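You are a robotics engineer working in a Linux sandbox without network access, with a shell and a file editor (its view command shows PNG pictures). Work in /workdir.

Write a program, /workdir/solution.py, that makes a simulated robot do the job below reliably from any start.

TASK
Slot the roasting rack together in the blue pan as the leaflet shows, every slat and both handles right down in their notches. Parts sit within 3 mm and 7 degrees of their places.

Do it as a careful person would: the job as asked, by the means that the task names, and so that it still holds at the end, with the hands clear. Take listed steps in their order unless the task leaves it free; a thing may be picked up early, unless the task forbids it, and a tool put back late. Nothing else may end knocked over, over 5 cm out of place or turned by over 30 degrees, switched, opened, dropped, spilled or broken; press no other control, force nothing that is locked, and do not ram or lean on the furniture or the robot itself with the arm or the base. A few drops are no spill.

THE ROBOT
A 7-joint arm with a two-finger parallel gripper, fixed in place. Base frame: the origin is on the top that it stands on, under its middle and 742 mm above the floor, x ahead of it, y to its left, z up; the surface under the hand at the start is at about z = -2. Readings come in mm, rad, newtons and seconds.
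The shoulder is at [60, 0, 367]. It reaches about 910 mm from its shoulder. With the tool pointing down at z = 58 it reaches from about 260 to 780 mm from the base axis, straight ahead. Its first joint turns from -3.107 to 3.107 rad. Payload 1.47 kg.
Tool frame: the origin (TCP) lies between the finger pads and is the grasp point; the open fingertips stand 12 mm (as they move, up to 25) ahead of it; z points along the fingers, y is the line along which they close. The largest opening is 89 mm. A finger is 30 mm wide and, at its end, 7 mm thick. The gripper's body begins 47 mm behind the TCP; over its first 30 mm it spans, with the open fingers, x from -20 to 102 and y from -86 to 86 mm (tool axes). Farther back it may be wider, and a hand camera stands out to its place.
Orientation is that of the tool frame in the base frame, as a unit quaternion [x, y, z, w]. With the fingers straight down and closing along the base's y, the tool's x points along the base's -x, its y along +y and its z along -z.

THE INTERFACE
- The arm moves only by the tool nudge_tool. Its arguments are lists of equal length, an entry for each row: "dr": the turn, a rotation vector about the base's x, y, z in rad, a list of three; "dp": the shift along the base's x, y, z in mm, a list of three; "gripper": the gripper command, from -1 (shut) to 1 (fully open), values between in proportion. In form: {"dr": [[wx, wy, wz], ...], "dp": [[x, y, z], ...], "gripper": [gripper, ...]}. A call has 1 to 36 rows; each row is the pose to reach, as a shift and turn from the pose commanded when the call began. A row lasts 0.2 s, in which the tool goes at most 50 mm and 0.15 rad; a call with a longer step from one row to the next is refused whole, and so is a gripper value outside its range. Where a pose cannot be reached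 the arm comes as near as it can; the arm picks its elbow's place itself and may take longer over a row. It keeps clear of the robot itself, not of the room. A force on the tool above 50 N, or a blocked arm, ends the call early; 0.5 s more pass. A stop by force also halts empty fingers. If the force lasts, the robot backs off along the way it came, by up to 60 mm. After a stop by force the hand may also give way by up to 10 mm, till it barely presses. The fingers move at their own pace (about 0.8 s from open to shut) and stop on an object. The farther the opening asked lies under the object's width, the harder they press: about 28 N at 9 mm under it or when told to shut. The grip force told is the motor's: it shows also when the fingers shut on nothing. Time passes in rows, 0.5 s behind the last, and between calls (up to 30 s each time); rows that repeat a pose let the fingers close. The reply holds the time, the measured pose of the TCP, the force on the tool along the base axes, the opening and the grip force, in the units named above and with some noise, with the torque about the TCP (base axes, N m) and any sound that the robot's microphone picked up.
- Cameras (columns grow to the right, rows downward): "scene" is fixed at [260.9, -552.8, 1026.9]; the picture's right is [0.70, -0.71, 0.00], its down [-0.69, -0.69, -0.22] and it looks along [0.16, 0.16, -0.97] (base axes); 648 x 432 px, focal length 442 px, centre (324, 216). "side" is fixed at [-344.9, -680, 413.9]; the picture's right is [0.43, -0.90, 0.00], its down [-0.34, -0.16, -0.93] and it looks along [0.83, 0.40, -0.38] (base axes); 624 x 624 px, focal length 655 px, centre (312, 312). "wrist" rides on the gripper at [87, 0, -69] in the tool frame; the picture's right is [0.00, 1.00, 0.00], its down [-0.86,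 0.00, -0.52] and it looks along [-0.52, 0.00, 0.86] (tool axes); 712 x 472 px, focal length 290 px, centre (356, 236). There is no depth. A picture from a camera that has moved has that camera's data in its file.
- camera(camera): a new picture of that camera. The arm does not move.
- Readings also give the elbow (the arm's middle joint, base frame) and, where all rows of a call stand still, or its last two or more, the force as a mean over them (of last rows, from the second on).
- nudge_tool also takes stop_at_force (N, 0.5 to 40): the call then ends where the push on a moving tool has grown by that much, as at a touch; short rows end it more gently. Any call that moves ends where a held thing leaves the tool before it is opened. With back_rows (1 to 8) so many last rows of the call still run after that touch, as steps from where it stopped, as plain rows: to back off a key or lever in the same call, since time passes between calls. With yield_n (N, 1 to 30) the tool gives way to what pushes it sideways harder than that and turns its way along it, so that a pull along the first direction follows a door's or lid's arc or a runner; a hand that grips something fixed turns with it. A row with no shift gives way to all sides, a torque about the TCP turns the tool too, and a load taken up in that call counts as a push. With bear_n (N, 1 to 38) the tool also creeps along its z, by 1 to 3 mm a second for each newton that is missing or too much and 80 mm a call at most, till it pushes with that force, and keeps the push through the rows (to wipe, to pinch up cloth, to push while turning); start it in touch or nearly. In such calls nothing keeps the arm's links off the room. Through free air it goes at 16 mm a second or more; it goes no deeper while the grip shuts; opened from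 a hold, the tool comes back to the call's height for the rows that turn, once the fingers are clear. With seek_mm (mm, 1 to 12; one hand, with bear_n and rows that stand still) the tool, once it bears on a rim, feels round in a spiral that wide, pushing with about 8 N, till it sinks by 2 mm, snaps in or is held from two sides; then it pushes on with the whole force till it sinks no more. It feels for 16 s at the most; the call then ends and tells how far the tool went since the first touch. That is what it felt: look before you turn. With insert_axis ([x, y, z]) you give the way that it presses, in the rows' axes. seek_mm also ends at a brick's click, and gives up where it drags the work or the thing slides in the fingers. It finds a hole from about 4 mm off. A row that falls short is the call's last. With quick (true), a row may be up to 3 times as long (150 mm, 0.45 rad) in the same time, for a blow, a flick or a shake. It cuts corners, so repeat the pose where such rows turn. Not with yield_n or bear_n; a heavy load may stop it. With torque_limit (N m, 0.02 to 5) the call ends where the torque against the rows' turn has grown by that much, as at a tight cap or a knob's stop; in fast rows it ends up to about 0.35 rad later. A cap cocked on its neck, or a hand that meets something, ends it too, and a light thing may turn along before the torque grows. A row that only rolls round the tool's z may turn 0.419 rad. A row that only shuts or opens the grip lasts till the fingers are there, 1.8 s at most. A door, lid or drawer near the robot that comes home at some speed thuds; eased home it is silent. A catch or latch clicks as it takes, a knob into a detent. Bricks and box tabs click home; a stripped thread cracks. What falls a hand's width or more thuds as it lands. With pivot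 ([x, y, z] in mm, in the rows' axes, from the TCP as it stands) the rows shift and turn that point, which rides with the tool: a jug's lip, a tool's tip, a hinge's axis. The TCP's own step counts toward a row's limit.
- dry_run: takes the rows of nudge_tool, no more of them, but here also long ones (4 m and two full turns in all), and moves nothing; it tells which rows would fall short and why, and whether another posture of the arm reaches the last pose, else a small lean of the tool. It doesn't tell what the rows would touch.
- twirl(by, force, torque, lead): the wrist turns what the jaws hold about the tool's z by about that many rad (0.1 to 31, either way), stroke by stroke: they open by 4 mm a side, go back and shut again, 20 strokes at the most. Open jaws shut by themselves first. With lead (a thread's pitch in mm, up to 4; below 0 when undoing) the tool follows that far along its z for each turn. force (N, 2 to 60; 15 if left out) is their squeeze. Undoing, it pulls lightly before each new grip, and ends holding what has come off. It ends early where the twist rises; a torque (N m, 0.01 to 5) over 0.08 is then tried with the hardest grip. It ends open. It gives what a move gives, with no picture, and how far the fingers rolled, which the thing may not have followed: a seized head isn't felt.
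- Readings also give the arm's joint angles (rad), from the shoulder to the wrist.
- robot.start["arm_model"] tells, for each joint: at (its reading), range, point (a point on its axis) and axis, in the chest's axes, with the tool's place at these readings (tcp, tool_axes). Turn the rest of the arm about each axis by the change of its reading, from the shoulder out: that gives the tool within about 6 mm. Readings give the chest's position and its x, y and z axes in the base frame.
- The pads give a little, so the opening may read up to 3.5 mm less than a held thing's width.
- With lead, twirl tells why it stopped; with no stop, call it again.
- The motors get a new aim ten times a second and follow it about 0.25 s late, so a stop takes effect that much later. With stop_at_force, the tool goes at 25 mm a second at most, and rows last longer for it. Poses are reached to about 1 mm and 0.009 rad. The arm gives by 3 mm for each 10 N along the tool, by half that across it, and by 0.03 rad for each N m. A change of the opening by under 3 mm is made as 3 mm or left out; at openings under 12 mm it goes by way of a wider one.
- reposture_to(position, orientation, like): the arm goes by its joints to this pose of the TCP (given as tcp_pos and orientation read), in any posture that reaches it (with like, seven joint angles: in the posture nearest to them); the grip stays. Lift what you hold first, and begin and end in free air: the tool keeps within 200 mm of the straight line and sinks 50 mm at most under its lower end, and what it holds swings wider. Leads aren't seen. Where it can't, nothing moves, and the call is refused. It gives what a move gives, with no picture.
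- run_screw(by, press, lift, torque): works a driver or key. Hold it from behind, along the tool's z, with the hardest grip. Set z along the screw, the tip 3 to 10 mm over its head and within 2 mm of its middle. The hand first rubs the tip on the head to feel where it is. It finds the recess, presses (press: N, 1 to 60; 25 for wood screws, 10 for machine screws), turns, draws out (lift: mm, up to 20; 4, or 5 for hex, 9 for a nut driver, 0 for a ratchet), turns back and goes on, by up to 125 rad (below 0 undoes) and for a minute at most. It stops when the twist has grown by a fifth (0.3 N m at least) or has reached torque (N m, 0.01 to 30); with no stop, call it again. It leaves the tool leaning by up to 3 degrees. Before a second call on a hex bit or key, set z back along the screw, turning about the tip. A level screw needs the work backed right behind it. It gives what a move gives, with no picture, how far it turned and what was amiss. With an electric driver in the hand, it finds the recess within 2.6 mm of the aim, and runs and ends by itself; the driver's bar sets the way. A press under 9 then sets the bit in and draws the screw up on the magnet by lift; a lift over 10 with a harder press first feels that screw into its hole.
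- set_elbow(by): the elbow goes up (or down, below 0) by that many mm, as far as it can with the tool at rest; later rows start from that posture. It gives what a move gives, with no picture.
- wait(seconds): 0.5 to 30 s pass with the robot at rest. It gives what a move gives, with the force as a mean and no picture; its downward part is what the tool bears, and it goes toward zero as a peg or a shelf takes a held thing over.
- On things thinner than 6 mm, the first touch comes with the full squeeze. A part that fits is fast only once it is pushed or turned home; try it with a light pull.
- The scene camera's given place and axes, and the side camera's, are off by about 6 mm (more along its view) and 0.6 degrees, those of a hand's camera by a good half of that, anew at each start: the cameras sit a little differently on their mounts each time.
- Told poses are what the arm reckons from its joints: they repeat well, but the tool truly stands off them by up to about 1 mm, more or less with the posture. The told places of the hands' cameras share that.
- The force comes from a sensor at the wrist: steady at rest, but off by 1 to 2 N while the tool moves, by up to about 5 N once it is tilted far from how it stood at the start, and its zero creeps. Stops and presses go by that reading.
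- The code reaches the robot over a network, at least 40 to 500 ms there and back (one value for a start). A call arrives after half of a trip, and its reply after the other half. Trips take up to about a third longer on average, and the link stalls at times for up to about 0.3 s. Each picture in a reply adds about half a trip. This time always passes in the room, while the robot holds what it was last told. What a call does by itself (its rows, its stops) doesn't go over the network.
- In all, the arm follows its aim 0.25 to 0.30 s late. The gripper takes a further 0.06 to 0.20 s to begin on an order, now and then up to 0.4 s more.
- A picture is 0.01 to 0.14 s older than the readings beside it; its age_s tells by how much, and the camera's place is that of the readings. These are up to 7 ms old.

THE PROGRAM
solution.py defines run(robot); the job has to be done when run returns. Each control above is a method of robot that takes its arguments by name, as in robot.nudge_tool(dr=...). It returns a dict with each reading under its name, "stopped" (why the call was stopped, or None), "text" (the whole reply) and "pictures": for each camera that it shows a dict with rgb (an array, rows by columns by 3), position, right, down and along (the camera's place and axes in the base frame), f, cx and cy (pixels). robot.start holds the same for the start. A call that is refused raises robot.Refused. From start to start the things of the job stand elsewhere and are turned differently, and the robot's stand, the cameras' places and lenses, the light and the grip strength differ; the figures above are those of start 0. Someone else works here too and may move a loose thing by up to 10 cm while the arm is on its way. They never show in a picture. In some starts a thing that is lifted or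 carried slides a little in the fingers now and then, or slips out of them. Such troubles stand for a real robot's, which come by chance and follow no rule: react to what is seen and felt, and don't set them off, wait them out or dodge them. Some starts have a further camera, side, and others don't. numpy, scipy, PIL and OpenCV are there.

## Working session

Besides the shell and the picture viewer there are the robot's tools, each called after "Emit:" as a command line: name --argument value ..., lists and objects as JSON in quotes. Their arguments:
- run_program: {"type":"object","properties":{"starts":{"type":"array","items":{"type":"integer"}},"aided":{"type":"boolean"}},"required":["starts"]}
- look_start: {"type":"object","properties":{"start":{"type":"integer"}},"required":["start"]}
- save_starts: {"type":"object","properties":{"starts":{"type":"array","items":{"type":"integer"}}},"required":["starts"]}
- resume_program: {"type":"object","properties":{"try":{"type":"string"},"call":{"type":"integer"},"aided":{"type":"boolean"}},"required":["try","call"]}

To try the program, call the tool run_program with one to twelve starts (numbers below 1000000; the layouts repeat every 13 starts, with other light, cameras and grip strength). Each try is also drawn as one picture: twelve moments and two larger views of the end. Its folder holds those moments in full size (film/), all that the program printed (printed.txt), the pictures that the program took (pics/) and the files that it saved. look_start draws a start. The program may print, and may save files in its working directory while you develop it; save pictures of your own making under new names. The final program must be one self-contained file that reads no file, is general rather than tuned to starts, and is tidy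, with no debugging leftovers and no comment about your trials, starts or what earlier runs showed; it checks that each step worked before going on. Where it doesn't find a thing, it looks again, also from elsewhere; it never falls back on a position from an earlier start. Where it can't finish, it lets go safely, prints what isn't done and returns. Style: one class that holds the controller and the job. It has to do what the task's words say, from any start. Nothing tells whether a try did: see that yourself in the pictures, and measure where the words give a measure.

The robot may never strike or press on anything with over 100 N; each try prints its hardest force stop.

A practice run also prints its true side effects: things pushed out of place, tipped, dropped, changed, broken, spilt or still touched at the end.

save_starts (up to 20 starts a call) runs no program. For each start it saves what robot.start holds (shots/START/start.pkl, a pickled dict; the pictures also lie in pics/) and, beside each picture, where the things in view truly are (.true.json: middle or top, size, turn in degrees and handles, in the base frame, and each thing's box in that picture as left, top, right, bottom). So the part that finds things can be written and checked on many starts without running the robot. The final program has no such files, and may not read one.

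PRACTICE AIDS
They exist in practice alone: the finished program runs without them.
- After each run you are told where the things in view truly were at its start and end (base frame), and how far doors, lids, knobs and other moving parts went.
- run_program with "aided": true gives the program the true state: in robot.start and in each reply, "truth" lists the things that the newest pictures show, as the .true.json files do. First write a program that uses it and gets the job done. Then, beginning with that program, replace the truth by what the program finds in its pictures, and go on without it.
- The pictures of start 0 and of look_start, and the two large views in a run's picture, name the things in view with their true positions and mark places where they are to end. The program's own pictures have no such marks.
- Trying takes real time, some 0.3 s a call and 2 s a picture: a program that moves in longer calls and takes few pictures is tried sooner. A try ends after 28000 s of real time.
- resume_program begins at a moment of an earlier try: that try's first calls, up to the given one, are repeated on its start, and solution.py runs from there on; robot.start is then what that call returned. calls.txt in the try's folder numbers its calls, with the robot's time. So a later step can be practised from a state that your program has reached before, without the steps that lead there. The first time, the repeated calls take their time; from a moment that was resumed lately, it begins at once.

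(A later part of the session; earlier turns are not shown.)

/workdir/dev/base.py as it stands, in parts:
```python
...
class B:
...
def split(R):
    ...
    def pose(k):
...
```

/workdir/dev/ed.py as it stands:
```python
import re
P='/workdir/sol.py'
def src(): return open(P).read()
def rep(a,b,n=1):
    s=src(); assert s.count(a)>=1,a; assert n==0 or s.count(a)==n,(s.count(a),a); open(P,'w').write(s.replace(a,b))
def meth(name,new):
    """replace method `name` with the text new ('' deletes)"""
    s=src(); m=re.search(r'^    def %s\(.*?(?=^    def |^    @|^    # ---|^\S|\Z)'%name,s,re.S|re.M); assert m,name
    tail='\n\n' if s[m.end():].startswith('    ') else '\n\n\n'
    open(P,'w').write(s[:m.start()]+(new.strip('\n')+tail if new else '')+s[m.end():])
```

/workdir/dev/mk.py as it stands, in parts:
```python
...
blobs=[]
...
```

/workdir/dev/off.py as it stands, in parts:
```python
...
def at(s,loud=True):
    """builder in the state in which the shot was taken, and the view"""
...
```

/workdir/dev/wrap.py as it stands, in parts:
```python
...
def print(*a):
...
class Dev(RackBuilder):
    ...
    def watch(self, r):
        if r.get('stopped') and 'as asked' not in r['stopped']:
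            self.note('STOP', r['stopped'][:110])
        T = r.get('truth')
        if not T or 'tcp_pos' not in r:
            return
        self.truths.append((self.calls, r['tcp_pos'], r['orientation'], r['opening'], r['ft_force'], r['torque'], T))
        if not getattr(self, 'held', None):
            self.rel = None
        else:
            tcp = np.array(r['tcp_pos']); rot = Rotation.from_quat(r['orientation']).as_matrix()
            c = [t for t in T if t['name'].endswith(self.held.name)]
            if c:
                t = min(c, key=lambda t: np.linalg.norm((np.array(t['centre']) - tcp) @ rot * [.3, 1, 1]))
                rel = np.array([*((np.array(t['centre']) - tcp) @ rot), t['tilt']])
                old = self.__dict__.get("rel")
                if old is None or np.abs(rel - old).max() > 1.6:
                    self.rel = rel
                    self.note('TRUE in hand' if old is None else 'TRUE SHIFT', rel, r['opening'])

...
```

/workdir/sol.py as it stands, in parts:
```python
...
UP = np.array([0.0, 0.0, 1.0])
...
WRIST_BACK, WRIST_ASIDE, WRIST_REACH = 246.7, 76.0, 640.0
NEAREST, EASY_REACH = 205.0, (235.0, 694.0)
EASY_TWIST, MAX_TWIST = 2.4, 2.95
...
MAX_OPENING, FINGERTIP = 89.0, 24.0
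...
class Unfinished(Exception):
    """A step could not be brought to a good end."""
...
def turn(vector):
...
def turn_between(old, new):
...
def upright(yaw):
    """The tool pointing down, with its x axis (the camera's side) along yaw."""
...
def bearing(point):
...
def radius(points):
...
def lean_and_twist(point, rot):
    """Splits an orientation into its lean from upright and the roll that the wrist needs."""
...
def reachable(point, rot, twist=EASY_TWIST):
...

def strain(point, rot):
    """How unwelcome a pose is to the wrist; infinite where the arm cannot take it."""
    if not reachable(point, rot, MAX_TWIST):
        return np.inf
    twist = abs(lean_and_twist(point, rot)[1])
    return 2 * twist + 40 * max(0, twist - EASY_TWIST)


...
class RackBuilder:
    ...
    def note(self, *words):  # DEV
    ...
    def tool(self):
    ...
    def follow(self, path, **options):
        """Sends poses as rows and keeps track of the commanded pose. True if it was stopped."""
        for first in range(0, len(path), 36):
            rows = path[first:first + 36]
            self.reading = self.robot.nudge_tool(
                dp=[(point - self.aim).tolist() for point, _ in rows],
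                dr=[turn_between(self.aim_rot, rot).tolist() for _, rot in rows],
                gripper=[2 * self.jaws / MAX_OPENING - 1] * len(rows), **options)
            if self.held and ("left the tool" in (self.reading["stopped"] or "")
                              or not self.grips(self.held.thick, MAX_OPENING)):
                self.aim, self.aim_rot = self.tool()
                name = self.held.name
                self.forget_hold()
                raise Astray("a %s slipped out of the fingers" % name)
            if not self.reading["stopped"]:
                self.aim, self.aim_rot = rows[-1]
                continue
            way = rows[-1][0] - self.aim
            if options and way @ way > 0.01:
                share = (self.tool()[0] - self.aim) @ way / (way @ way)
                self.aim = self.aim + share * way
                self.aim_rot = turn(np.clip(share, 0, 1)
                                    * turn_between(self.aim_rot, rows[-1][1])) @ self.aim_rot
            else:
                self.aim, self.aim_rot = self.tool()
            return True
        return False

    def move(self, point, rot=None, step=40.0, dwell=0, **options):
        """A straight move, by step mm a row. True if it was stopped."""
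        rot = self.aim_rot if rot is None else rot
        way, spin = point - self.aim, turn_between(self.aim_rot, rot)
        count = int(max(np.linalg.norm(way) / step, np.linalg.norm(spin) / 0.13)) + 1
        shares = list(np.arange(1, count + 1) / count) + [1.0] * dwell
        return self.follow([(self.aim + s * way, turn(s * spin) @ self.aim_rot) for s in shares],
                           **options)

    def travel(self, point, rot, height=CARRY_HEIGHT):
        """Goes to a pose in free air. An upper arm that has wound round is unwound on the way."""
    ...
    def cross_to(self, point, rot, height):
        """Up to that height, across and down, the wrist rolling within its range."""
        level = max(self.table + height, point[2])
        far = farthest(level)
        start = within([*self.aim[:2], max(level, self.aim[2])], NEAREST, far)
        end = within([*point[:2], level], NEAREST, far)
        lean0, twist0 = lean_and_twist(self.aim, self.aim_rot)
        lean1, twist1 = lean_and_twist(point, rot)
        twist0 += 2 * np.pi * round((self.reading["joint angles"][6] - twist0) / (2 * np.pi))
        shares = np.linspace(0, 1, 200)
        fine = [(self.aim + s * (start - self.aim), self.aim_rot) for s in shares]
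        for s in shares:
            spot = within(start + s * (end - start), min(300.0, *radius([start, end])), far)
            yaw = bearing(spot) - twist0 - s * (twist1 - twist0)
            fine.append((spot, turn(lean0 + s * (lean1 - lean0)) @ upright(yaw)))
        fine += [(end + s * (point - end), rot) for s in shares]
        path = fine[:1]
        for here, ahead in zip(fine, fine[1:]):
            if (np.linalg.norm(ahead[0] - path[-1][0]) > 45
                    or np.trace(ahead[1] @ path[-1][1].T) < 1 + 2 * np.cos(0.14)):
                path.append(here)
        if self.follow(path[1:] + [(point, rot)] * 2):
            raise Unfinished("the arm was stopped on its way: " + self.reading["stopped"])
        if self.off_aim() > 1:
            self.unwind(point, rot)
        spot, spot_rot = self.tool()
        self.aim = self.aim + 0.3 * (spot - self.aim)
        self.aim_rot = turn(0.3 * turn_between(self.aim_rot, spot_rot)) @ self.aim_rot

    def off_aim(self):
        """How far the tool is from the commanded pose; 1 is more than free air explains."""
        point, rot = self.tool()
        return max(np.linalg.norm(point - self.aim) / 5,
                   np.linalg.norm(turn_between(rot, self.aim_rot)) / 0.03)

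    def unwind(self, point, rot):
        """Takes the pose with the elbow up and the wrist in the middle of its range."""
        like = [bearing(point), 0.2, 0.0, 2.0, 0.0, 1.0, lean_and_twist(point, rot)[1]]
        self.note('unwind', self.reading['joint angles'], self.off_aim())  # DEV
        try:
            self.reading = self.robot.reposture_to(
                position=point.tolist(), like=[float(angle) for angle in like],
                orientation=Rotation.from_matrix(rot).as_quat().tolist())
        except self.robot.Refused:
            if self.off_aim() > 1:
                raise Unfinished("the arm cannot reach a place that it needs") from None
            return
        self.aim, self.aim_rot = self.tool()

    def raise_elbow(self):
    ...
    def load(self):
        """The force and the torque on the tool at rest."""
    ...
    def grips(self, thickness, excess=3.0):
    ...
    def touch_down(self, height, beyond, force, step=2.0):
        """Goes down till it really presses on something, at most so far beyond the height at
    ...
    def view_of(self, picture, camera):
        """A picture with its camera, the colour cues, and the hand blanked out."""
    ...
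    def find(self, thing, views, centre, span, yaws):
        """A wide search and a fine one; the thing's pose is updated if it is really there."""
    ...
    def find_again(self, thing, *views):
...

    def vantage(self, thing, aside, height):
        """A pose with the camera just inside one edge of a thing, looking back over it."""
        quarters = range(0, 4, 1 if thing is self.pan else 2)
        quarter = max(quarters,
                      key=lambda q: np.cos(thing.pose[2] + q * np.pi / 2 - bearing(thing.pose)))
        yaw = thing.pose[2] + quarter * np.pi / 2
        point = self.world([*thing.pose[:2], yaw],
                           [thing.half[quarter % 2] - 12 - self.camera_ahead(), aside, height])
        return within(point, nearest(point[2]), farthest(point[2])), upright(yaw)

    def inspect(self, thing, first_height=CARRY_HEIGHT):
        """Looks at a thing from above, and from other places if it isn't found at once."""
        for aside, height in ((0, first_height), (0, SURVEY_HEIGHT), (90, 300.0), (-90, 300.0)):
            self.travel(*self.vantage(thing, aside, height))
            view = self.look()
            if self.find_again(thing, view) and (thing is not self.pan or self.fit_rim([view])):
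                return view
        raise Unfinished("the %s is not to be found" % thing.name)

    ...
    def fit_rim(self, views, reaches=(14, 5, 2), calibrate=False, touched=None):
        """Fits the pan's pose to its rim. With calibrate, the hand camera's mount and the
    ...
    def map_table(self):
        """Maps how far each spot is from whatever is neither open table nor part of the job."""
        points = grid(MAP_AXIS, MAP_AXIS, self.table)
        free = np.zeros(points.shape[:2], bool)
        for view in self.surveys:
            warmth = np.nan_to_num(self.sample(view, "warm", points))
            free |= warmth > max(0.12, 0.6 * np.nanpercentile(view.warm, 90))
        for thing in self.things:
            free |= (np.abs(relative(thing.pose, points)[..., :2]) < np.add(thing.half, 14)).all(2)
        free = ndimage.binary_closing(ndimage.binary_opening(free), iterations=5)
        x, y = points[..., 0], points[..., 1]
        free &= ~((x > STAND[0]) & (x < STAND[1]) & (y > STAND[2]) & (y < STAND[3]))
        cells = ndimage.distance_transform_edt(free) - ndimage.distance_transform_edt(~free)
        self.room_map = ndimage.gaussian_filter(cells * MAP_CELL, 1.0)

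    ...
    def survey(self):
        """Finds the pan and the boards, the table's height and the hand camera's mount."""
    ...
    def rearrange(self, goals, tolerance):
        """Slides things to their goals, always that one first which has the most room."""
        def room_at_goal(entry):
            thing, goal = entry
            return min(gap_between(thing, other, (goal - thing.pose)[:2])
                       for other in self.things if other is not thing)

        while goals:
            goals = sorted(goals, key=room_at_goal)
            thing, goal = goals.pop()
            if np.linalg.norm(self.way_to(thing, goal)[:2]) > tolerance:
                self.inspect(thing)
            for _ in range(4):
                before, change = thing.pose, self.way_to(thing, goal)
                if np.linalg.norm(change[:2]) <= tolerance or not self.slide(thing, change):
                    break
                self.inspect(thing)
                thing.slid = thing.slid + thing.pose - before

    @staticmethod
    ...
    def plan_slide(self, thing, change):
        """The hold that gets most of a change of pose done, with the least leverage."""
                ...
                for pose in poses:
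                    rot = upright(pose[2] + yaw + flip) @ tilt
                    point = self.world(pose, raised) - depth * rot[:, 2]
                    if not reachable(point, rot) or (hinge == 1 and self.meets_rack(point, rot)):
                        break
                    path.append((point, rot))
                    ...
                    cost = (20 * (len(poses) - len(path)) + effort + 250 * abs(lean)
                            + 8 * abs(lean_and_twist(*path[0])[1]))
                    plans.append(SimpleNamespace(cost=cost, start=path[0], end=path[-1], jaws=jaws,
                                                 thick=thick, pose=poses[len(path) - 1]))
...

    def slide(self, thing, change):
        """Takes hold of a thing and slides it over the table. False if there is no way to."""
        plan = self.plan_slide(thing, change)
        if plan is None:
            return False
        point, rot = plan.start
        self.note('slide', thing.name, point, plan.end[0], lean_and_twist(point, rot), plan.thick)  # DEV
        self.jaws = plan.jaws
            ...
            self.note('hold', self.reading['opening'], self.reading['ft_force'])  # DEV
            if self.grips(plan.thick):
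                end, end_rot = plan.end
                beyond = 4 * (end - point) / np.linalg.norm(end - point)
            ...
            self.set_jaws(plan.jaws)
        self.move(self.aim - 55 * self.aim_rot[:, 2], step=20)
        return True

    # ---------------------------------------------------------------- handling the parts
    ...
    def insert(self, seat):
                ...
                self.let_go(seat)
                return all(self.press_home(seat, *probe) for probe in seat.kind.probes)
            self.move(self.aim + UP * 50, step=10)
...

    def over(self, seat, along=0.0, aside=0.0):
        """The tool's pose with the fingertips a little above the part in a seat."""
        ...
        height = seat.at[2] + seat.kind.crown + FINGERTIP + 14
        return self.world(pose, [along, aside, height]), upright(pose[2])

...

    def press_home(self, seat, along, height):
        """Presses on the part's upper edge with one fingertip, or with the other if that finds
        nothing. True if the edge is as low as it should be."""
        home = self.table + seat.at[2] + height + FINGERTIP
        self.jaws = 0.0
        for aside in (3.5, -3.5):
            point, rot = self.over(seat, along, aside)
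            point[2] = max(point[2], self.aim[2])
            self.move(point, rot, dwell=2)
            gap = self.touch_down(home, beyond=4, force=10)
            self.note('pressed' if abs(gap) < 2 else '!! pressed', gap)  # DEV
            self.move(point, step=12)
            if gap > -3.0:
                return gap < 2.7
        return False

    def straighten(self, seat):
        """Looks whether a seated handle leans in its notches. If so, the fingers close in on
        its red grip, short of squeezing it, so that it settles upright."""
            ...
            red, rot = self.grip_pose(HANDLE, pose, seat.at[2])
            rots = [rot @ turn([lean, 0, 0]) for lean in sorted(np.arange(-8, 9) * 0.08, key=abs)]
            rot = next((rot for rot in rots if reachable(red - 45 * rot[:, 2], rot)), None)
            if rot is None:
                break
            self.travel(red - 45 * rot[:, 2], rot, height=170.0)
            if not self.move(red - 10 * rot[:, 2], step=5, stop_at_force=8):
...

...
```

```bash
cd /workdir && cat > dev/t_probe.py <<'EOF'
def ENTRY(d):
    d.survey()
    d.aim, d.aim_rot = d.tool()
    d.jaws=0
    d.inspect(d.pan)
    seat = d.seats[9]
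    d.travel(*d.over(seat))
    def dry(rows):
        r = d.robot.dry_run(dp=[(p - d.aim).tolist() for p, _ in rows], dr=[turn_between(d.aim_rot, q).tolist() for _, q in rows], gripper=[-1]*len(rows))
        return r
    point, rot = d.over(seat, -76, 3.5)
    if radius(point) > 250: point, rot = d.over(seat, 76, 3.5)
    tip = point.copy(); tip[2] = d.table + seat.at[2] + 22
    for lean in (0, .05, -.05, .1, -.1, .2, -.2):
        q = rot @ turn([lean, 0, 0])
        p = tip - FINGERTIP * q[:, 2]
        r = dry([(p + UP*57, q), (p + UP*20, q), (p - UP*4, q)])
        d.note('DRY', lean, radius(p - WRIST_BACK*q[:,2]), {k: v for k, v in r.items() if k != 'pictures'})
    d.move(point, rot, dwell=2)
    d.touch_down(tip[2]+FINGERTIP, 4, 10)
    d.note('TEXT', repr(d.reading['text']))
    d.note('KEYS', list(d.reading))
EOF
python3 dev/mk.py 039_start72 $(grep -m1 "PART 9" runs/039_start72/log.txt | awk '{print $1}') dev/t_probe.py
```

```text
(no output)
```

Emit:
resume_program --try "038_start72" --call 334

```text
start 72: the program ran to its end; ended at 553 s after 13 calls; force stops 0; side effects: none; picture: runs/041_start72/film.png
truly, at the start (base frame, mm): blue roasting pan middle [488.0, -10.0, 17.0], turned 140.0 degrees; notched plate middle [267.0, 271.0, 44.0], turned -113.0 degrees; notched plate middle [221.0, 290.0, 44.0], turned -113.0 degrees; red lifting handle middle [359.0, 231.0, 43.0], turned -113.0 degrees; steel slat middle [797.0, -228.0, 22.0], turned -132.0 degrees; steel slat middle [774.0, -207.0, 22.0], turned -132.0 degrees; steel slat middle [751.0, -187.0, 22.0], turned -132.0 degrees; steel slat middle [728.0, -166.0, 22.0], turned -132.0 degrees; steel slat middle [705.0, -145.0, 22.0], turned -132.0 degrees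; steel slat middle [682.0, -125.0, 22.0], turned -132.0 degrees; steel slat middle [659.0, -104.0, 22.0], turned -132.0 degrees; red lifting handle middle [313.0, 251.0, 43.0], turned -113.0 degrees; rack leaflet middle [328.0, -236.0, 131.0], turned 139.0 degrees; slat board middle [728.0, -166.0, 9.0], turned 138.0 degrees
truly, at the end (base frame, mm): blue roasting pan middle [381.0, 44.0, 17.0], turned 141.0 degrees; notched plate middle [307.0, 104.0, 36.0], turned -129.0 degrees; notched plate middle [455.0, -16.0, 36.0], turned -129.0 degrees; red lifting handle middle [321.0, -31.0, 81.0], turned 141.0 degrees; steel slat middle [427.0, 100.0, 54.0], turned 141.0 degrees; steel slat middle [335.0, -12.0, 54.0], turned 141.0 degrees; steel slat middle [411.0, 82.0, 49.0], turned 141.0 degrees; steel slat middle [350.0, 7.0, 49.0], turned 141.0 degrees; steel slat middle [396.0, 63.0, 43.0], turned 141.0 degrees; steel slat middle [365.0, 26.0, 43.0], turned 141.0 degrees; steel slat middle [381.0, 45.0, 38.0], turned 141.0 degrees; red lifting handle middle [251.0, 314.0, 43.0], turned -113.0 degrees; rack leaflet middle [328.0, -236.0, 131.0], turned 139.0 degrees; plate board middle [228.0, 325.0, 11.0], turned 157.0 degrees; slat board middle [668.0, -59.0, 9.0], turned 139.0 degrees
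calls 13 clock 553.5 cpu 0 |
```

```bash
cd /workdir && W=900 dev/lg 041_start72
```

```text
5 DRY 0 204.7 {'stopped': None, 'text': 'every row is in reach', 'every row is in reach': ''}
6 DRY 0.05 195.5 {'stopped': None, 'text': 'every row is in reach', 'every row is in reach': ''}
7 DRY -0.05 214.4 {'stopped': None, 'text': 'every row is in reach', 'every row is in reach': ''}
8 DRY 0.10 186.8 {'stopped': None, 'text': 'every row is in reach', 'every row is in reach': ''}
9 DRY -0.10 224.5 {'stopped': None, 'text': 'every row is in reach', 'every row is in reach': ''}
10 DRY 0.20 171.4 {'stopped': None, 'text': 'would fall short: row 1, 2 (row 1: joint 4 at its end (1 is at the shoulder); short by 10 mm and 0.017 rad; another posture of the arm reaches the last pose)', 'would fall short': 'row 1, 2 (row 1: joint 4 at its end (1 is at the shoulder); short by 10 mm and 0.017 rad; another posture of the arm reaches the last pose)'}
11 DRY -0.20 245.4 {'stopped': None, 'text': 'every row is in reach', 'every row is in reach': ''}
13 TEXT "clock: 553.5\ntcp_pos: [263.7, 19.5, 136.7]\norientation: [0.942, -0.335, -0.001, -0.001]\nft_force: [0.1, 0.4, 0.3]\ntorque: [-0.05, 0.02, -0.01]\nopening: 0\nfinger_force: 22.5\njoint angles: [-0.145, -0.559, 0.414, 3.161, 0.429, 0.541, 0.522]\nelbow: [-50, 37, 641.1]\nout of reach, approached as far as the arm can: row 10 (row 10: the arm would meet the robot's body; short by 5 mm and 0 rad)\njoints allow a turn about the tool's z of: [0, -3.665]\nchest position: [-0.1, 0, 366.9]\nchest axes: [[1, 0, 0], [0, 1, 0], [0, 0, 1]]"
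13 KEYS [stopped text clock tcp_pos orientation ft_force torque opening finger_force joint angles elbow out of reach, approached as far as the arm can joints allow a turn about the tool's z of chest position chest axes pictures]
```

```bash
cd /workdir && grep -H " unwind " runs/0[23][0-9]_*/log.txt | awk '$NF>1' | cut -c1-150 | tail -20; echo; python3 - <<'EOF'
import pickle,glob,numpy as np
from scipy.spatial.transform import Rotation as R
rows=[]
for f in sorted(glob.glob('/workdir/runs/0[23][0-9]_*/truths.pkl')):
    if f.split('/')[3][:3] not in ('026','034','039','036'): continue
    T=pickle.load(open(f,'rb'))
    best=None
    for c,p,q,o,ft,tq,_ in T:
        z=R.from_quat(q).as_matrix()[:,2]
        w=np.array(p)-246.7*z-[60,0,367]
        r=np.hypot(*w[:2])
        if best is None or r<best[0]: best=(round(r),c,np.round(p).tolist())
    print(f.split('/')[3],best,end='; ')
EOF
```

```text
runs/020_start14/log.txt:  95  202.9 unwind [0.23 -0.59 0.14 3.00 0.11 0.73 -2.25] 6.27
runs/020_start14/log.txt: 109  248.0 unwind [0.60 -0.61 -0.33 3.00 -0.28 0.74 -1.98] 6.08
runs/020_start14/log.txt: 123  293.0 unwind [0.60 -0.60 -0.33 2.99 -0.27 0.74 -1.98] 6.11
runs/020_start14/log.txt: 137  336.9 unwind [0.60 -0.61 -0.33 3.00 -0.28 0.74 -1.98] 6.18
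runs/020_start14/log.txt: 151  380.1 unwind [0.60 -0.61 -0.33 3.00 -0.28 0.74 -1.98] 6.19
runs/020_start14/log.txt: 165  422.9 unwind [0.60 -0.60 -0.33 2.99 -0.27 0.74 -1.98] 6.10
runs/020_start14/log.txt: 179  465.4 unwind [0.61 -0.60 -0.34 2.99 -0.27 0.75 -1.98] 6.18
runs/020_start14/log.txt: 193  508.8 unwind [0.60 -0.61 -0.33 3.00 -0.28 0.74 -1.97] 6.19
runs/020_start14/log.txt: 207  551.8 unwind [0.60 -0.61 -0.33 3.00 -0.27 0.75 -1.98] 6.16
runs/020_start14/log.txt: 221  594.8 unwind [0.60 -0.61 -0.33 3.00 -0.27 0.74 -1.97] 6.10
runs/020_start14/log.txt: 236  643.9 unwind [-0.62 0.73 -0.74 1.50 0.53 1.11 -1.42] 5.91
runs/020_start20/log.txt: 237  595.1 unwind [2.95 0.40 -1.50 2.56 0.44 0.65 -1.00] 28.42
runs/022_start22/log.txt: 306  554.7 unwind [3.06 -1.16 -1.60 2.05 -1.22 1.36 1.55] 20.88
runs/022_start23/log.txt: 144  360.4 unwind [0.01 0.30 0.14 2.49 -0.05 0.38 -0.62] 2.61
runs/022_start27/log.txt: 170  423.7 unwind [3.06 0.76 -2.23 3.09 0.74 0.71 1.01] 18.51
runs/022_start30/log.txt: 407  727.1 unwind [-3.08 0.04 1.32 2.57 3.07 -0.56 -1.74] 52.27
runs/026_start47/log.txt: 353  601.6 unwind [1.29 2.05 -1.41 2.89 1.84 1.99 -3.05] 52.16
runs/026_start49/log.txt: 348  656.0 unwind [2.94 -1.46 -1.50 0.95 -1.52 1.69 1.41] 2.53

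026_start40 (223, 392, [279.0, -38.0, 65.0]); 026_start41 (299, 28, [36.0, -300.0, 34.0]); 026_start43 (284, 318, [238.0, -222.0, 151.0]); 026_start44 (288, 23, [67.0, -288.0, 96.0]); 026_start45 (250, 395, [293.0, 92.0, 149.0]); 026_start46 (201, 288, [261.0, 11.0, 147.0]); 026_start47 (213, 346, [261.0, -74.0, 35.0]); 026_start48 (197, 291, [251.0, 54.0, 149.0]); 026_start49 (304, 207, [305.0, -179.0, 70.0]); 026_start50 (335, 126, [69.0, -336.0, 62.0]); 026_start51 (297, 233, [91.0, -296.0, 64.0]); 034_start46 (201, 350, [260.0, 20.0, 148.0]); 034_start52 (297, 30, [45.0, -298.0, 38.0]); 034_start53 (224, 409, [282.0, -32.0, 92.0]); 034_start54 (229, 29, [290.0, 18.0, 36.0]); 034_start56 (314, 665, [103.0, -310.0, 64.0]); 034_start57 (282, 203, [84.0, -282.0, 119.0]); 034_start58 (370, 23, [425.0, -63.0, 88.0]); 034_start60 (237, 321, [202.0, -190.0, 150.0]); 034_start61 (223, 441, [272.0, 70.0, 37.0]); 034_start62 (253, 314, [166.0, -146.0, 34.0]); 036_start57 (247, 33, [-16.0, -235.0, 38.0]); 039_start70 (286, 185, [81.0, -286.0, 63.0]); 039_start72 (202, 287, [262.0, 21.0, 152.0]); 
```

```bash
cd /workdir && cat dev/off.py | head -60; cat runs/038_start70/pics/009_wrist.json
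```

```text
import sys,time,glob,json; sys.path.insert(0,'/workdir')
from geo import pickle,np,cv2,sheet
import sol
from sol import *
np.set_printoptions(suppress=True,precision=3,linewidth=170)
START0=pickle.load(open('/workdir/shots/0/start.pkl','rb'))
class Fake:
    def __init__(s,start): s.start=start
def builder(reading,loud=True):
    b=RackBuilder(Fake(reading if 'pictures' in reading else START0)); b.reading=reading
    if loud: b.note=lambda *a:print('   ',*[round(float(x),2) if isinstance(x,(float,np.floating)) else x for x in a])
    return b
def vw(b,s):
    b.reading=s['last']; return b.view_of(s['pic'],s['cam'])
def load(run):
    S=pickle.load(open(glob.glob(f'/workdir/runs/{run}*')[0]+'/shots.pkl','rb'))
    for s in S:
        if s['pic']['rgb'].ndim<3: s['pic']['rgb']=cv2.imdecode(s['pic']['rgb'],1)
    return S
def at(s,loud=True):
    """builder in the state in which the shot was taken, and the view"""
    b=builder(s['last'],loud); b.__dict__.update(pickle.loads(s['state']))
    kinds={k.name:k for k in (PLATE,SLAT,HANDLE)}
    for o in b.seats+b.slat_board.slots+b.plate_board.slots+[b]:
        for key,val in (vars(o).items() if o else ()):
            if getattr(val,'name',None) in kinds: setattr(o,key,kinds[val.name])
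    b.pan.slots=[]
    if b.loose: b.last_seen=b.loose[-1]
    elif getattr(b,'last_seen',None) is not None: b.loose=[b.last_seen]
    return b,vw(b,s)
{"position": [578.5, -188.9, 268.6], "right": [0.7959, -0.6054, -0.0018], "down": [-0.5176, -0.6819, 0.5168], "along": [-0.314, -0.4104, -0.8561], "f": 289.6, "cx": 356.0, "cy": 236.0, "age_s": 0.025}
```

```bash
cd /workdir && cat > dev/track.py <<'EOF'
"""python3 dev/track.py CLEANRUN DEVRUN: pan pose in each wrist picture of a clean run"""
from off import *
import os,warnings; warnings.simplefilter('ignore')
S=pickle.load(open(f'/workdir/runs/{sys.argv[2]}/shots.pkl','rb'))
s=S[8]; s['pic']['rgb']=cv2.imdecode(s['pic']['rgb'],1)
b,_=at(s,False)
b.pan.pose=pickle.loads(S[5]['state'])['pan'].pose
last=None
for f in sorted(glob.glob(f'/workdir/runs/{sys.argv[1]}/pics/*_wrist.json')):
    p={k:np.array(v) if isinstance(v,list) else v for k,v in json.load(open(f)).items()}
    p['rgb']=cv2.imread(f[:-4]+'png')[...,::-1]
    v=b.view_of(p,'wrist')
    if np.linalg.norm((v.place-b.pan.pose)[:2])>260: continue
    old=b.pan.pose
    if b.fit_rim([v]) or (b.find(b.pan,[v],b.pan.pose,200,b.pan.pose[2]+np.arange(-4,5)*.05) and b.fit_rim([v])):
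        if last is None or np.abs(b.pan.pose-last)[:2].max()>1.5:
            print(os.path.basename(f)[:3],b.pan.pose[:2].round(1),round(np.degrees(b.pan.pose[2]),1)); last=b.pan.pose.copy()
    else: b.pan.pose=old
EOF
python3 dev/track.py 038_start70 039_start70;  dev/lg 039_start70 | grep -E "plan|slide|slid "
```

```text
007 [ 486.7 -313.8] 105.6
028 [ 485.2 -346.5] 105.6
064 [ 366.9 -326.5] 105.4
386 [ 481.2 -346.7] 106.5
24 plan cost 57.8
24 plan [[-120 10] [-79.9 -3.93] [-132.2 35.7]]
26 slide slat board [65.7 -287.4 38.1] [-14.1 -291.3 38.1] [[0 0 0] -0.03] 3
32 slid 2.80 [11.1 1.30 6.70] [-0.34 -0.30 -0.04] [1.36 -0.76 -1.50]
39 slide pan [369.9 -346.9 41.1] [250 -336.3 41.1] [[0 0 0] 0.46] 4
45 slid 2.80 [5.80 -1.10 0.20] [0.16 -0.07 -0.21] [-0.17 -0.50 0.90]
52 slide plate board [693.7 -284.1 77.1] [562.4 -251.3 77.1] [[0 0 0] 1.09] 14
58 slid 13.6 [6.60 -1.80 0.70] [-0.07 -0.19 -0.11] [0.73 0.18 0.30]
324 slide plate board [563.4 -200.2 35.1] [691.8 -222.4 35.1] [[0 0 0] -0.45] 14
330 slid 14 [-0.90 0 0.70] [0.08 -0.02 -0.05] [3.54 -1.13 -1.10]
337 slide pan [366.7 -305.7 59.1] [486.3 -314.8 59.1] [[0 0 0] 0.52] 3
343 slid 2.80 [-9.70 0.70 5.20] [0.06 0.15 -0.06] [-2.47 -1.57 -0.40]
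351 slide slat board [178.6 -339.1 35.1] [256 -335.2 35.1] [[0 0 0] -1.30] 14
357 slid 14 [-0.80 0 0.70] [0.02 -0.02 0.07] [3.99 0.13 -0.10]
```

```bash
cd /workdir && cat > dev/foreign.py <<'EOF'
import pickle,glob,numpy as np,re,sys
n=0
for f in sorted(glob.glob('/workdir/runs/*/truths.pkl')):
    T=pickle.load(open(f,'rb'))
    log=open(f.replace('truths.pkl','log.txt')).read()
    sl=[int(m) for m in re.findall(r'^ *(\d+) +[\d.]+ hold',log,re.M)]
    last={}; n+='touched' in log
    for c,p,q,o,ft,tq,tr in T:
        for t in tr:
            if any(k in t['name'] for k in ('pan','board','leaflet','napkin')):
                x=np.array(t['centre'][:2])
                if t['name'] in last:
                    c0,x0=last[t['name']]
                    if np.linalg.norm(x-x0)>12 and not any(c0-4<=s<=c for s in sl):
                        print(f.split('/')[3],t['name'],c0,c,(x-x0).round(),np.round(p))
                last[t['name']]=c,x
print(n,'whole runs')
EOF
python3 dev/foreign.py | tail -40; sed -n 1,30p runs/038_start70/calls.txt | awk '{printf "%s:%.1f:%s ", $1,$2,substr($4,1,3); p=$2}'
```

```text
008_start2 blue roasting pan 158 159 [24. -3.] [ 433. -203.   97.]
016_start0 rack leaflet 130 131 [-3. 17.] [ 585. -134.   60.]
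016_start0 rack leaflet 140 142 [-1. 17.] [ 518. -100.   91.]
016_start0 rack leaflet 142 143 [-1. 18.] [ 518. -100.   58.]
016_start0 rack leaflet 152 154 [-1. 15.] [568. -56.  91.]
016_start0 rack leaflet 154 155 [-3. 16.] [570. -56.  58.]
016_start0 rack leaflet 166 167 [-6. 17.] [588. -15.  58.]
016_start0 rack leaflet 176 178 [-5. 14.] [590.  25.  92.]
016_start0 rack leaflet 178 179 [-5. 13.] [590.  26.  57.]
016_start0 rack leaflet 188 190 [-3. 12.] [586.  67.  93.]
016_start0 rack leaflet 201 203 [-11.  13.] [488.  54.  93.]
016_start0 rack leaflet 215 216 [-5. 11.] [526.  85.  93.]
016_start1 blue napkin 83 84 [  32. -361.] [ 314. -179.   93.]
016_start1 blue napkin 84 86 [-22.  -7.] [ 280. -182.   88.]
016_start1 blue napkin 129 130 [15.  1.] [443. -48.  39.]
016_start1 blue napkin 132 133 [-59. -59.] [ 291. -182.   91.]
016_start1 blue napkin 133 135 [-17.  -4.] [ 258. -183.   85.]
016_start1 rack leaflet 250 252 [-14.   0.] [  82. -303.   89.]
016_start1 rack leaflet 252 253 [-17.  -1.] [  83. -303.   53.]
016_start1 rack leaflet 264 265 [-19.  -7.] [  41. -297.   53.]
016_start1 rack leaflet 276 278 [-18.  -3.] [  -3. -300.   89.]
016_start1 rack leaflet 278 279 [-13.  -4.] [  -2. -300.   54.]
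016_start1 rack leaflet 288 290 [-15.  -5.] [ -43. -303.   89.]
016_start1 rack leaflet 290 291 [-15.  -5.] [ -44. -303.   54.]
016_start2 blue roasting pan 100 102 [-52. -10.] [ 468. -295.   99.]
020_start10 plate board 96 97 [-13. -30.] [604.  73. 145.]
020_start12 plate board 344 345 [ 26. -53.] [ 606. -117.   48.]
020_start18 slat board 116 117 [-13.  -2.] [ 172. -292.   78.]
020_start18 plate board 500 501 [12.  1.] [ 652. -250.   73.]
020_start20 blue napkin 191 192 [ 306. -314.] [476.  -2.  97.]
020_start8 plate board 134 135 [  1. -14.] [338.  80.  38.]
020_start8 blue napkin 245 246 [  12. -441.] [ 291. -382.   99.]
030_start27 blue roasting pan 50 51 [-48. -65.] [ 289. -229.  141.]
030_start27 plate board 50 51 [ -58. -195.] [ 289. -229.  141.]
030_start27 slat board 33 51 [ -8. -28.] [ 289. -229.  141.]
031_start24 plate board 45 46 [  9. -31.] [ 658. -145.   84.]
034_start57 rack leaflet 327 328 [-6. 38.] [ 534. -248.   38.]
034_start58 blue roasting pan 11 12 [22. 53.] [439. 321.  37.]
034_start58 plate board 109 110 [-2. 30.] [491. 480.  85.]
77 whole runs
1:1.7:nud 2:2.0:cam 3:2.3:cam 4:5.4:nud 5:8.0:rep 6:8.2:cam 7:11.8:nud 8:12.0:cam 9:18.1:nud 10:18.4:cam 11:20.4:nud 12:23.6:nud 13:28.1:nud 14:29.6:nud 15:31.1:nud 16:31.4:cam 17:37.4:nud 18:38.6:set 19:39.9:set 20:40.1:cam 21:43.9:nud 22:44.1:cam 23:50.0:nud 24:50.3:cam 25:52.4:nud 26:53.4:nud 27:55.6:nud 28:57.4:nud 29:58.4:nud 30:62.7:nud 
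```

```bash
cd /workdir && cat > dev/p.py <<'EOF'
from ed import *
rep('NEAREST, EASY_REACH = 205.0, (235.0, 694.0)','NEAREST, EASY_REACH = 210.0, (235.0, 694.0)')
rep('''def strain(point, rot):
    """How unwelcome a pose is to the wrist; infinite where the arm cannot take it."""
    if not reachable(point, rot, MAX_TWIST):
        return np.inf
    twist = abs(lean_and_twist(point, rot)[1])
    return 2 * twist + 40 * max(0, twist - EASY_TWIST)
''','''def cramp(point, rot):
    """How much nearer to the shoulder the wrist is than it easily goes."""
    return max(0.0, EASY_REACH[0] - 7 - radius(point - WRIST_BACK * rot[:, 2]))


def strain(point, rot):
    """How unwelcome a pose is to the wrist; infinite where the arm cannot take it."""
    if not reachable(point, rot, MAX_TWIST):
        return np.inf
    twist = abs(lean_and_twist(point, rot)[1])
    return 2 * twist + 40 * max(0, twist - EASY_TWIST) + cramp(point, rot)


def leaned(rot, target, back):
    """An orientation, leaned about its x axis as far as the arm needs to point the tool at a
    target from that far back."""
    def cost(lean):
        tilted = rot @ turn([lean, 0, 0])
        point = target - back * tilted[:, 2]
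        return 60 * abs(lean) + cramp(point, tilted) + 100 * (not reachable(point, tilted))

    return rot @ turn([min(np.arange(-8, 9) * 0.08, key=cost), 0, 0])
''')
rep('''        """Sends poses as rows and keeps track of the commanded pose. True if it was stopped."""''',
    '''        """Sends poses as rows and keeps track of the commanded pose. True if it ended early."""''')
rep('''            if not self.reading["stopped"]:
                self.aim, self.aim_rot = rows[-1]
                continue
            way = rows[-1][0] - self.aim
            if options and way @ way > 0.01:
''','''            short = "out of reach" in self.reading["text"]
            if not (short or self.reading["stopped"]):
                self.aim, self.aim_rot = rows[-1]
                continue
            way = rows[-1][0] - self.aim
            if options and not short and way @ way > 0.01:
''')
rep('''        """A straight move, by step mm a row. True if it was stopped."""''','''        """A straight move, by step mm a row. True if it ended early."""''')
rep('''        if self.follow(path[1:] + [(point, rot)] * 2):
            raise Unfinished("the arm was stopped on its way: " + self.reading["stopped"])
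        if self.off_aim() > 1:
            self.unwind(point, rot)
''','''        self.follow(path[1:] + [(point, rot)] * 2)
        if self.reading["stopped"]:
            raise Unfinished("the arm was stopped on its way: " + self.reading["stopped"])
        if not self.is_at(point, rot):
            self.note('!! short', self.tool()[0], point, self.reading['joint angles'])  # DEV
            self.unwind(end, rot)
            if self.move(point, rot, dwell=2) or not self.is_at(point, rot):
                raise Unfinished("the arm cannot reach a place that it needs")
''')
rep('''    def off_aim(self):
        """How far the tool is from the commanded pose; 1 is more than free air explains."""
        point, rot = self.tool()
        return max(np.linalg.norm(point - self.aim) / 5,
                   np.linalg.norm(turn_between(rot, self.aim_rot)) / 0.03)
''','''    def is_at(self, point, rot):
        spot, spot_rot = self.tool()
        return (np.linalg.norm(spot - point) < 5
                and np.linalg.norm(turn_between(spot_rot, rot)) < 0.03)
''')
meth('unwind','''    def unwind(self, point, rot):
        """Takes the pose with the elbow up and the wrist in the middle of its range. False if
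        there is no way to."""
        like = [bearing(point), 0.2, 0.0, 2.0, 0.0, 1.0, lean_and_twist(point, rot)[1]]
        self.note('unwind', self.reading['joint angles'])  # DEV
        try:
            self.reading = self.robot.reposture_to(
                position=point.tolist(), like=[float(angle) for angle in like],
                orientation=Rotation.from_matrix(rot).as_quat().tolist())
        except self.robot.Refused:
            return False
        self.aim, self.aim_rot = self.tool()
        return True
''')
rep('''            self.unwind(end, rot)
            if self.move(point, rot, dwell=2) or not self.is_at(point, rot):
''','''            if not self.unwind(end, rot) or self.move(point, rot, dwell=2):
''')
meth('press_home','''    def press_home(self, seat, along, height):
        """Presses on the part's upper edge with one fingertip, or with the other if that finds
        nothing. True if the edge is as low as it should be."""
        above, rot = self.over(seat, along)
        edge = np.array([*above[:2], self.table + seat.at[2] + height])
        rot = leaned(rot, edge, FINGERTIP)
        self.jaws = 0.0
        for aside in (3.5, -3.5):
            home = edge + rot @ [0, aside, -FINGERTIP]
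            point = np.array([*home[:2], max(above[2], self.aim[2])])
            self.move(point, rot, dwell=2)
            gap = self.touch_down(home[2], beyond=4, force=10)
            self.note('pressed' if abs(gap) < 2 else '!! pressed', gap, np.arccos(-rot[2, 2].clip(-1, 1)))  # DEV
            self.move(point, step=12)
            if gap > -3.0:
                return gap < 2.7
        return False
''')
rep('''    def over(self, seat, along=0.0, aside=0.0):''','''    def over(self, seat, along=0.0):''')
rep('''[along, aside, height]), upright(pose[2])''','''[along, 0, height]), upright(pose[2])''')
rep('''            rots = [rot @ turn([lean, 0, 0]) for lean in sorted(np.arange(-8, 9) * 0.08, key=abs)]
            rot = next((rot for rot in rots if reachable(red - 45 * rot[:, 2], rot)), None)
            if rot is None:
                break
''','''            rot = leaned(rot, red, 45)
''')
rep('''                if np.linalg.norm(change[:2]) <= tolerance or not self.slide(thing, change):
                    break
                self.inspect(thing)
                thing.slid = thing.slid + thing.pose - before
''','''                plan = np.linalg.norm(change[:2]) > tolerance and self.plan_slide(thing, change)
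                if not plan:
                    break
                gripped = self.slide(thing, plan)
                self.inspect(thing)
                thing.slid = thing.slid + gripped * (thing.pose - before)
''')
rep('''    def slide(self, thing, change):
        """Takes hold of a thing and slides it over the table. False if there is no way to."""
        plan = self.plan_slide(thing, change)
        if plan is None:
            return False
        point, rot = plan.start
''','''    def slide(self, thing, plan):
        """Takes hold of a thing and slides it over the table. False if the fingers miss it."""
        point, rot = plan.start
        gripped = False
''')
rep('''            if self.grips(plan.thick):
                end, end_rot''','''            gripped = self.grips(plan.thick)
            if gripped:
                end, end_rot''')
rep('''        self.move(self.aim - 55 * self.aim_rot[:, 2], step=20)
        return True
''','''        self.move(self.aim - 55 * self.aim_rot[:, 2], step=20)
        return gripped
''')
rep('''                            + 8 * abs(lean_and_twist(*path[0])[1]))''','''                            + 8 * abs(lean_and_twist(*path[0])[1])
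                            + 2 * max(cramp(*path[0]), cramp(*path[-1])))''')
rep('''            for thing in self.things:
                if np.linalg.norm((thing.pose - near)[:2]) < 260:
                    if not self.find_again(thing, *views) or (thing is self.pan
                                                              and not self.fit_rim(views)):
                        self.inspect(thing)
''','''            for thing in self.things:
                before = thing.pose
                if np.linalg.norm((before - near)[:2]) < 260 and not self.refit(thing, views):
                    self.inspect(thing)
                thing.slid = thing.slid + thing.pose - before
''')
rep('''            if self.find_again(thing, view) and (thing is not self.pan or self.fit_rim([view])):''','''            if self.refit(thing, [view]):''')
rep('''    def vantage(self''','''    def refit(self, thing, views):
        """Updates a thing's pose as closely as the views allow. False if they don't show it."""
        return self.find_again(thing, *views) and (thing is not self.pan or self.fit_rim(views))

    def vantage(self''')
EOF
cd dev && python3 p.py; cd ..; sed -i "s/        if r.get('stopped') and 'as asked' not in r\['stopped'\]:/        if 'out of reach' in r.get('text', ''):\n            self.note('!! SHORT', r['tcp_pos'], r['text'].split('out of reach')[1][36:130].split('\\\\n')[0])\n&/" dev/wrap.py; grep -n -A3 "def watch" dev/wrap.py
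cat > dev/t_probe.py <<'EOF'
def ENTRY(d):
    d.survey()
    d.aim, d.aim_rot = d.tool()
    d.jaws=0
    d.inspect(d.pan)
    seat = d.seats[9]
    d.travel(*d.over(seat))
    for probe in seat.kind.probes:
        d.note('RESULT', d.press_home(seat, *probe), d.reading['joint angles'])
    d.straighten(seat)
EOF
python3 dev/mk.py 039_start72 $(grep -m1 "PART 9" runs/039_start72/log.txt | awk '{print $1}') dev/t_probe.py
```

```text
49:    def watch(self, r):
50-        if 'out of reach' in r.get('text', ''):
51-            self.note('!! SHORT', r['tcp_pos'], r['text'].split('out of reach')[1][36:130].split('\n')[0])
52-        if r.get('stopped') and 'as asked' not in r['stopped']:
```

Emit:
resume_program --try "038_start72" --call 334

```text
start 72: the program ran to its end; ended at 573 s after 14 calls; force stops 0; side effects: none; picture: runs/042_start72/film.png
truly, at the start (base frame, mm): blue roasting pan middle [488.0, -10.0, 17.0], turned 140.0 degrees; notched plate middle [267.0, 271.0, 44.0], turned -113.0 degrees; notched plate middle [221.0, 290.0, 44.0], turned -113.0 degrees; red lifting handle middle [359.0, 231.0, 43.0], turned -113.0 degrees; steel slat middle [797.0, -228.0, 22.0], turned -132.0 degrees; steel slat middle [774.0, -207.0, 22.0], turned -132.0 degrees; steel slat middle [751.0, -187.0, 22.0], turned -132.0 degrees; steel slat middle [728.0, -166.0, 22.0], turned -132.0 degrees; steel slat middle [705.0, -145.0, 22.0], turned -132.0 degrees; steel slat middle [682.0, -125.0, 22.0], turned -132.0 degrees; steel slat middle [659.0, -104.0, 22.0], turned -132.0 degrees; red lifting handle middle [313.0, 251.0, 43.0], turned -113.0 degrees; rack leaflet middle [328.0, -236.0, 131.0], turned 139.0 degrees; slat board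 middle [728.0, -166.0, 9.0], turned 138.0 degrees
truly, at the end (base frame, mm): blue roasting pan middle [381.0, 44.0, 17.0], turned 141.0 degrees; notched plate middle [307.0, 104.0, 36.0], turned -129.0 degrees; notched plate middle [455.0, -16.0, 36.0], turned -129.0 degrees; red lifting handle middle [321.0, -31.0, 81.0], turned 141.0 degrees; steel slat middle [427.0, 100.0, 54.0], turned 141.0 degrees; steel slat middle [335.0, -12.0, 54.0], turned 141.0 degrees; steel slat middle [411.0, 82.0, 49.0], turned 141.0 degrees; steel slat middle [350.0, 7.0, 49.0], turned 141.0 degrees; steel slat middle [396.0, 63.0, 43.0], turned 141.0 degrees; steel slat middle [365.0, 26.0, 43.0], turned 141.0 degrees; steel slat middle [381.0, 45.0, 38.0], turned 141.0 degrees; red lifting handle middle [251.0, 314.0, 43.0], turned -113.0 degrees; rack leaflet middle [328.0, -236.0, 131.0], turned 139.0 degrees; slat board middle [668.0, -59.0, 9.0], turned 139.0 degrees; plate board middle [228.0, 325.0, 11.0], turned 157.0 degrees
calls 14 clock 573.3 cpu 0 |
```

```bash
cd /workdir && W=200 dev/lg 042_start72
```

```text
7 pressed 0.03 0.16
8 RESULT True [-0.18 -0.55 0.48 3.06 0.22 0.72 0.72]
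11 pressed 0.08 0
12 RESULT True [-0.48 -0.11 0.24 2.75 0.05 0.49 0.39]
14 upright 0.75
```

```bash
cd /workdir && cp sol.py dev/sol_v9.py && python3 dev/mk.py
```

```text
(no output)
```

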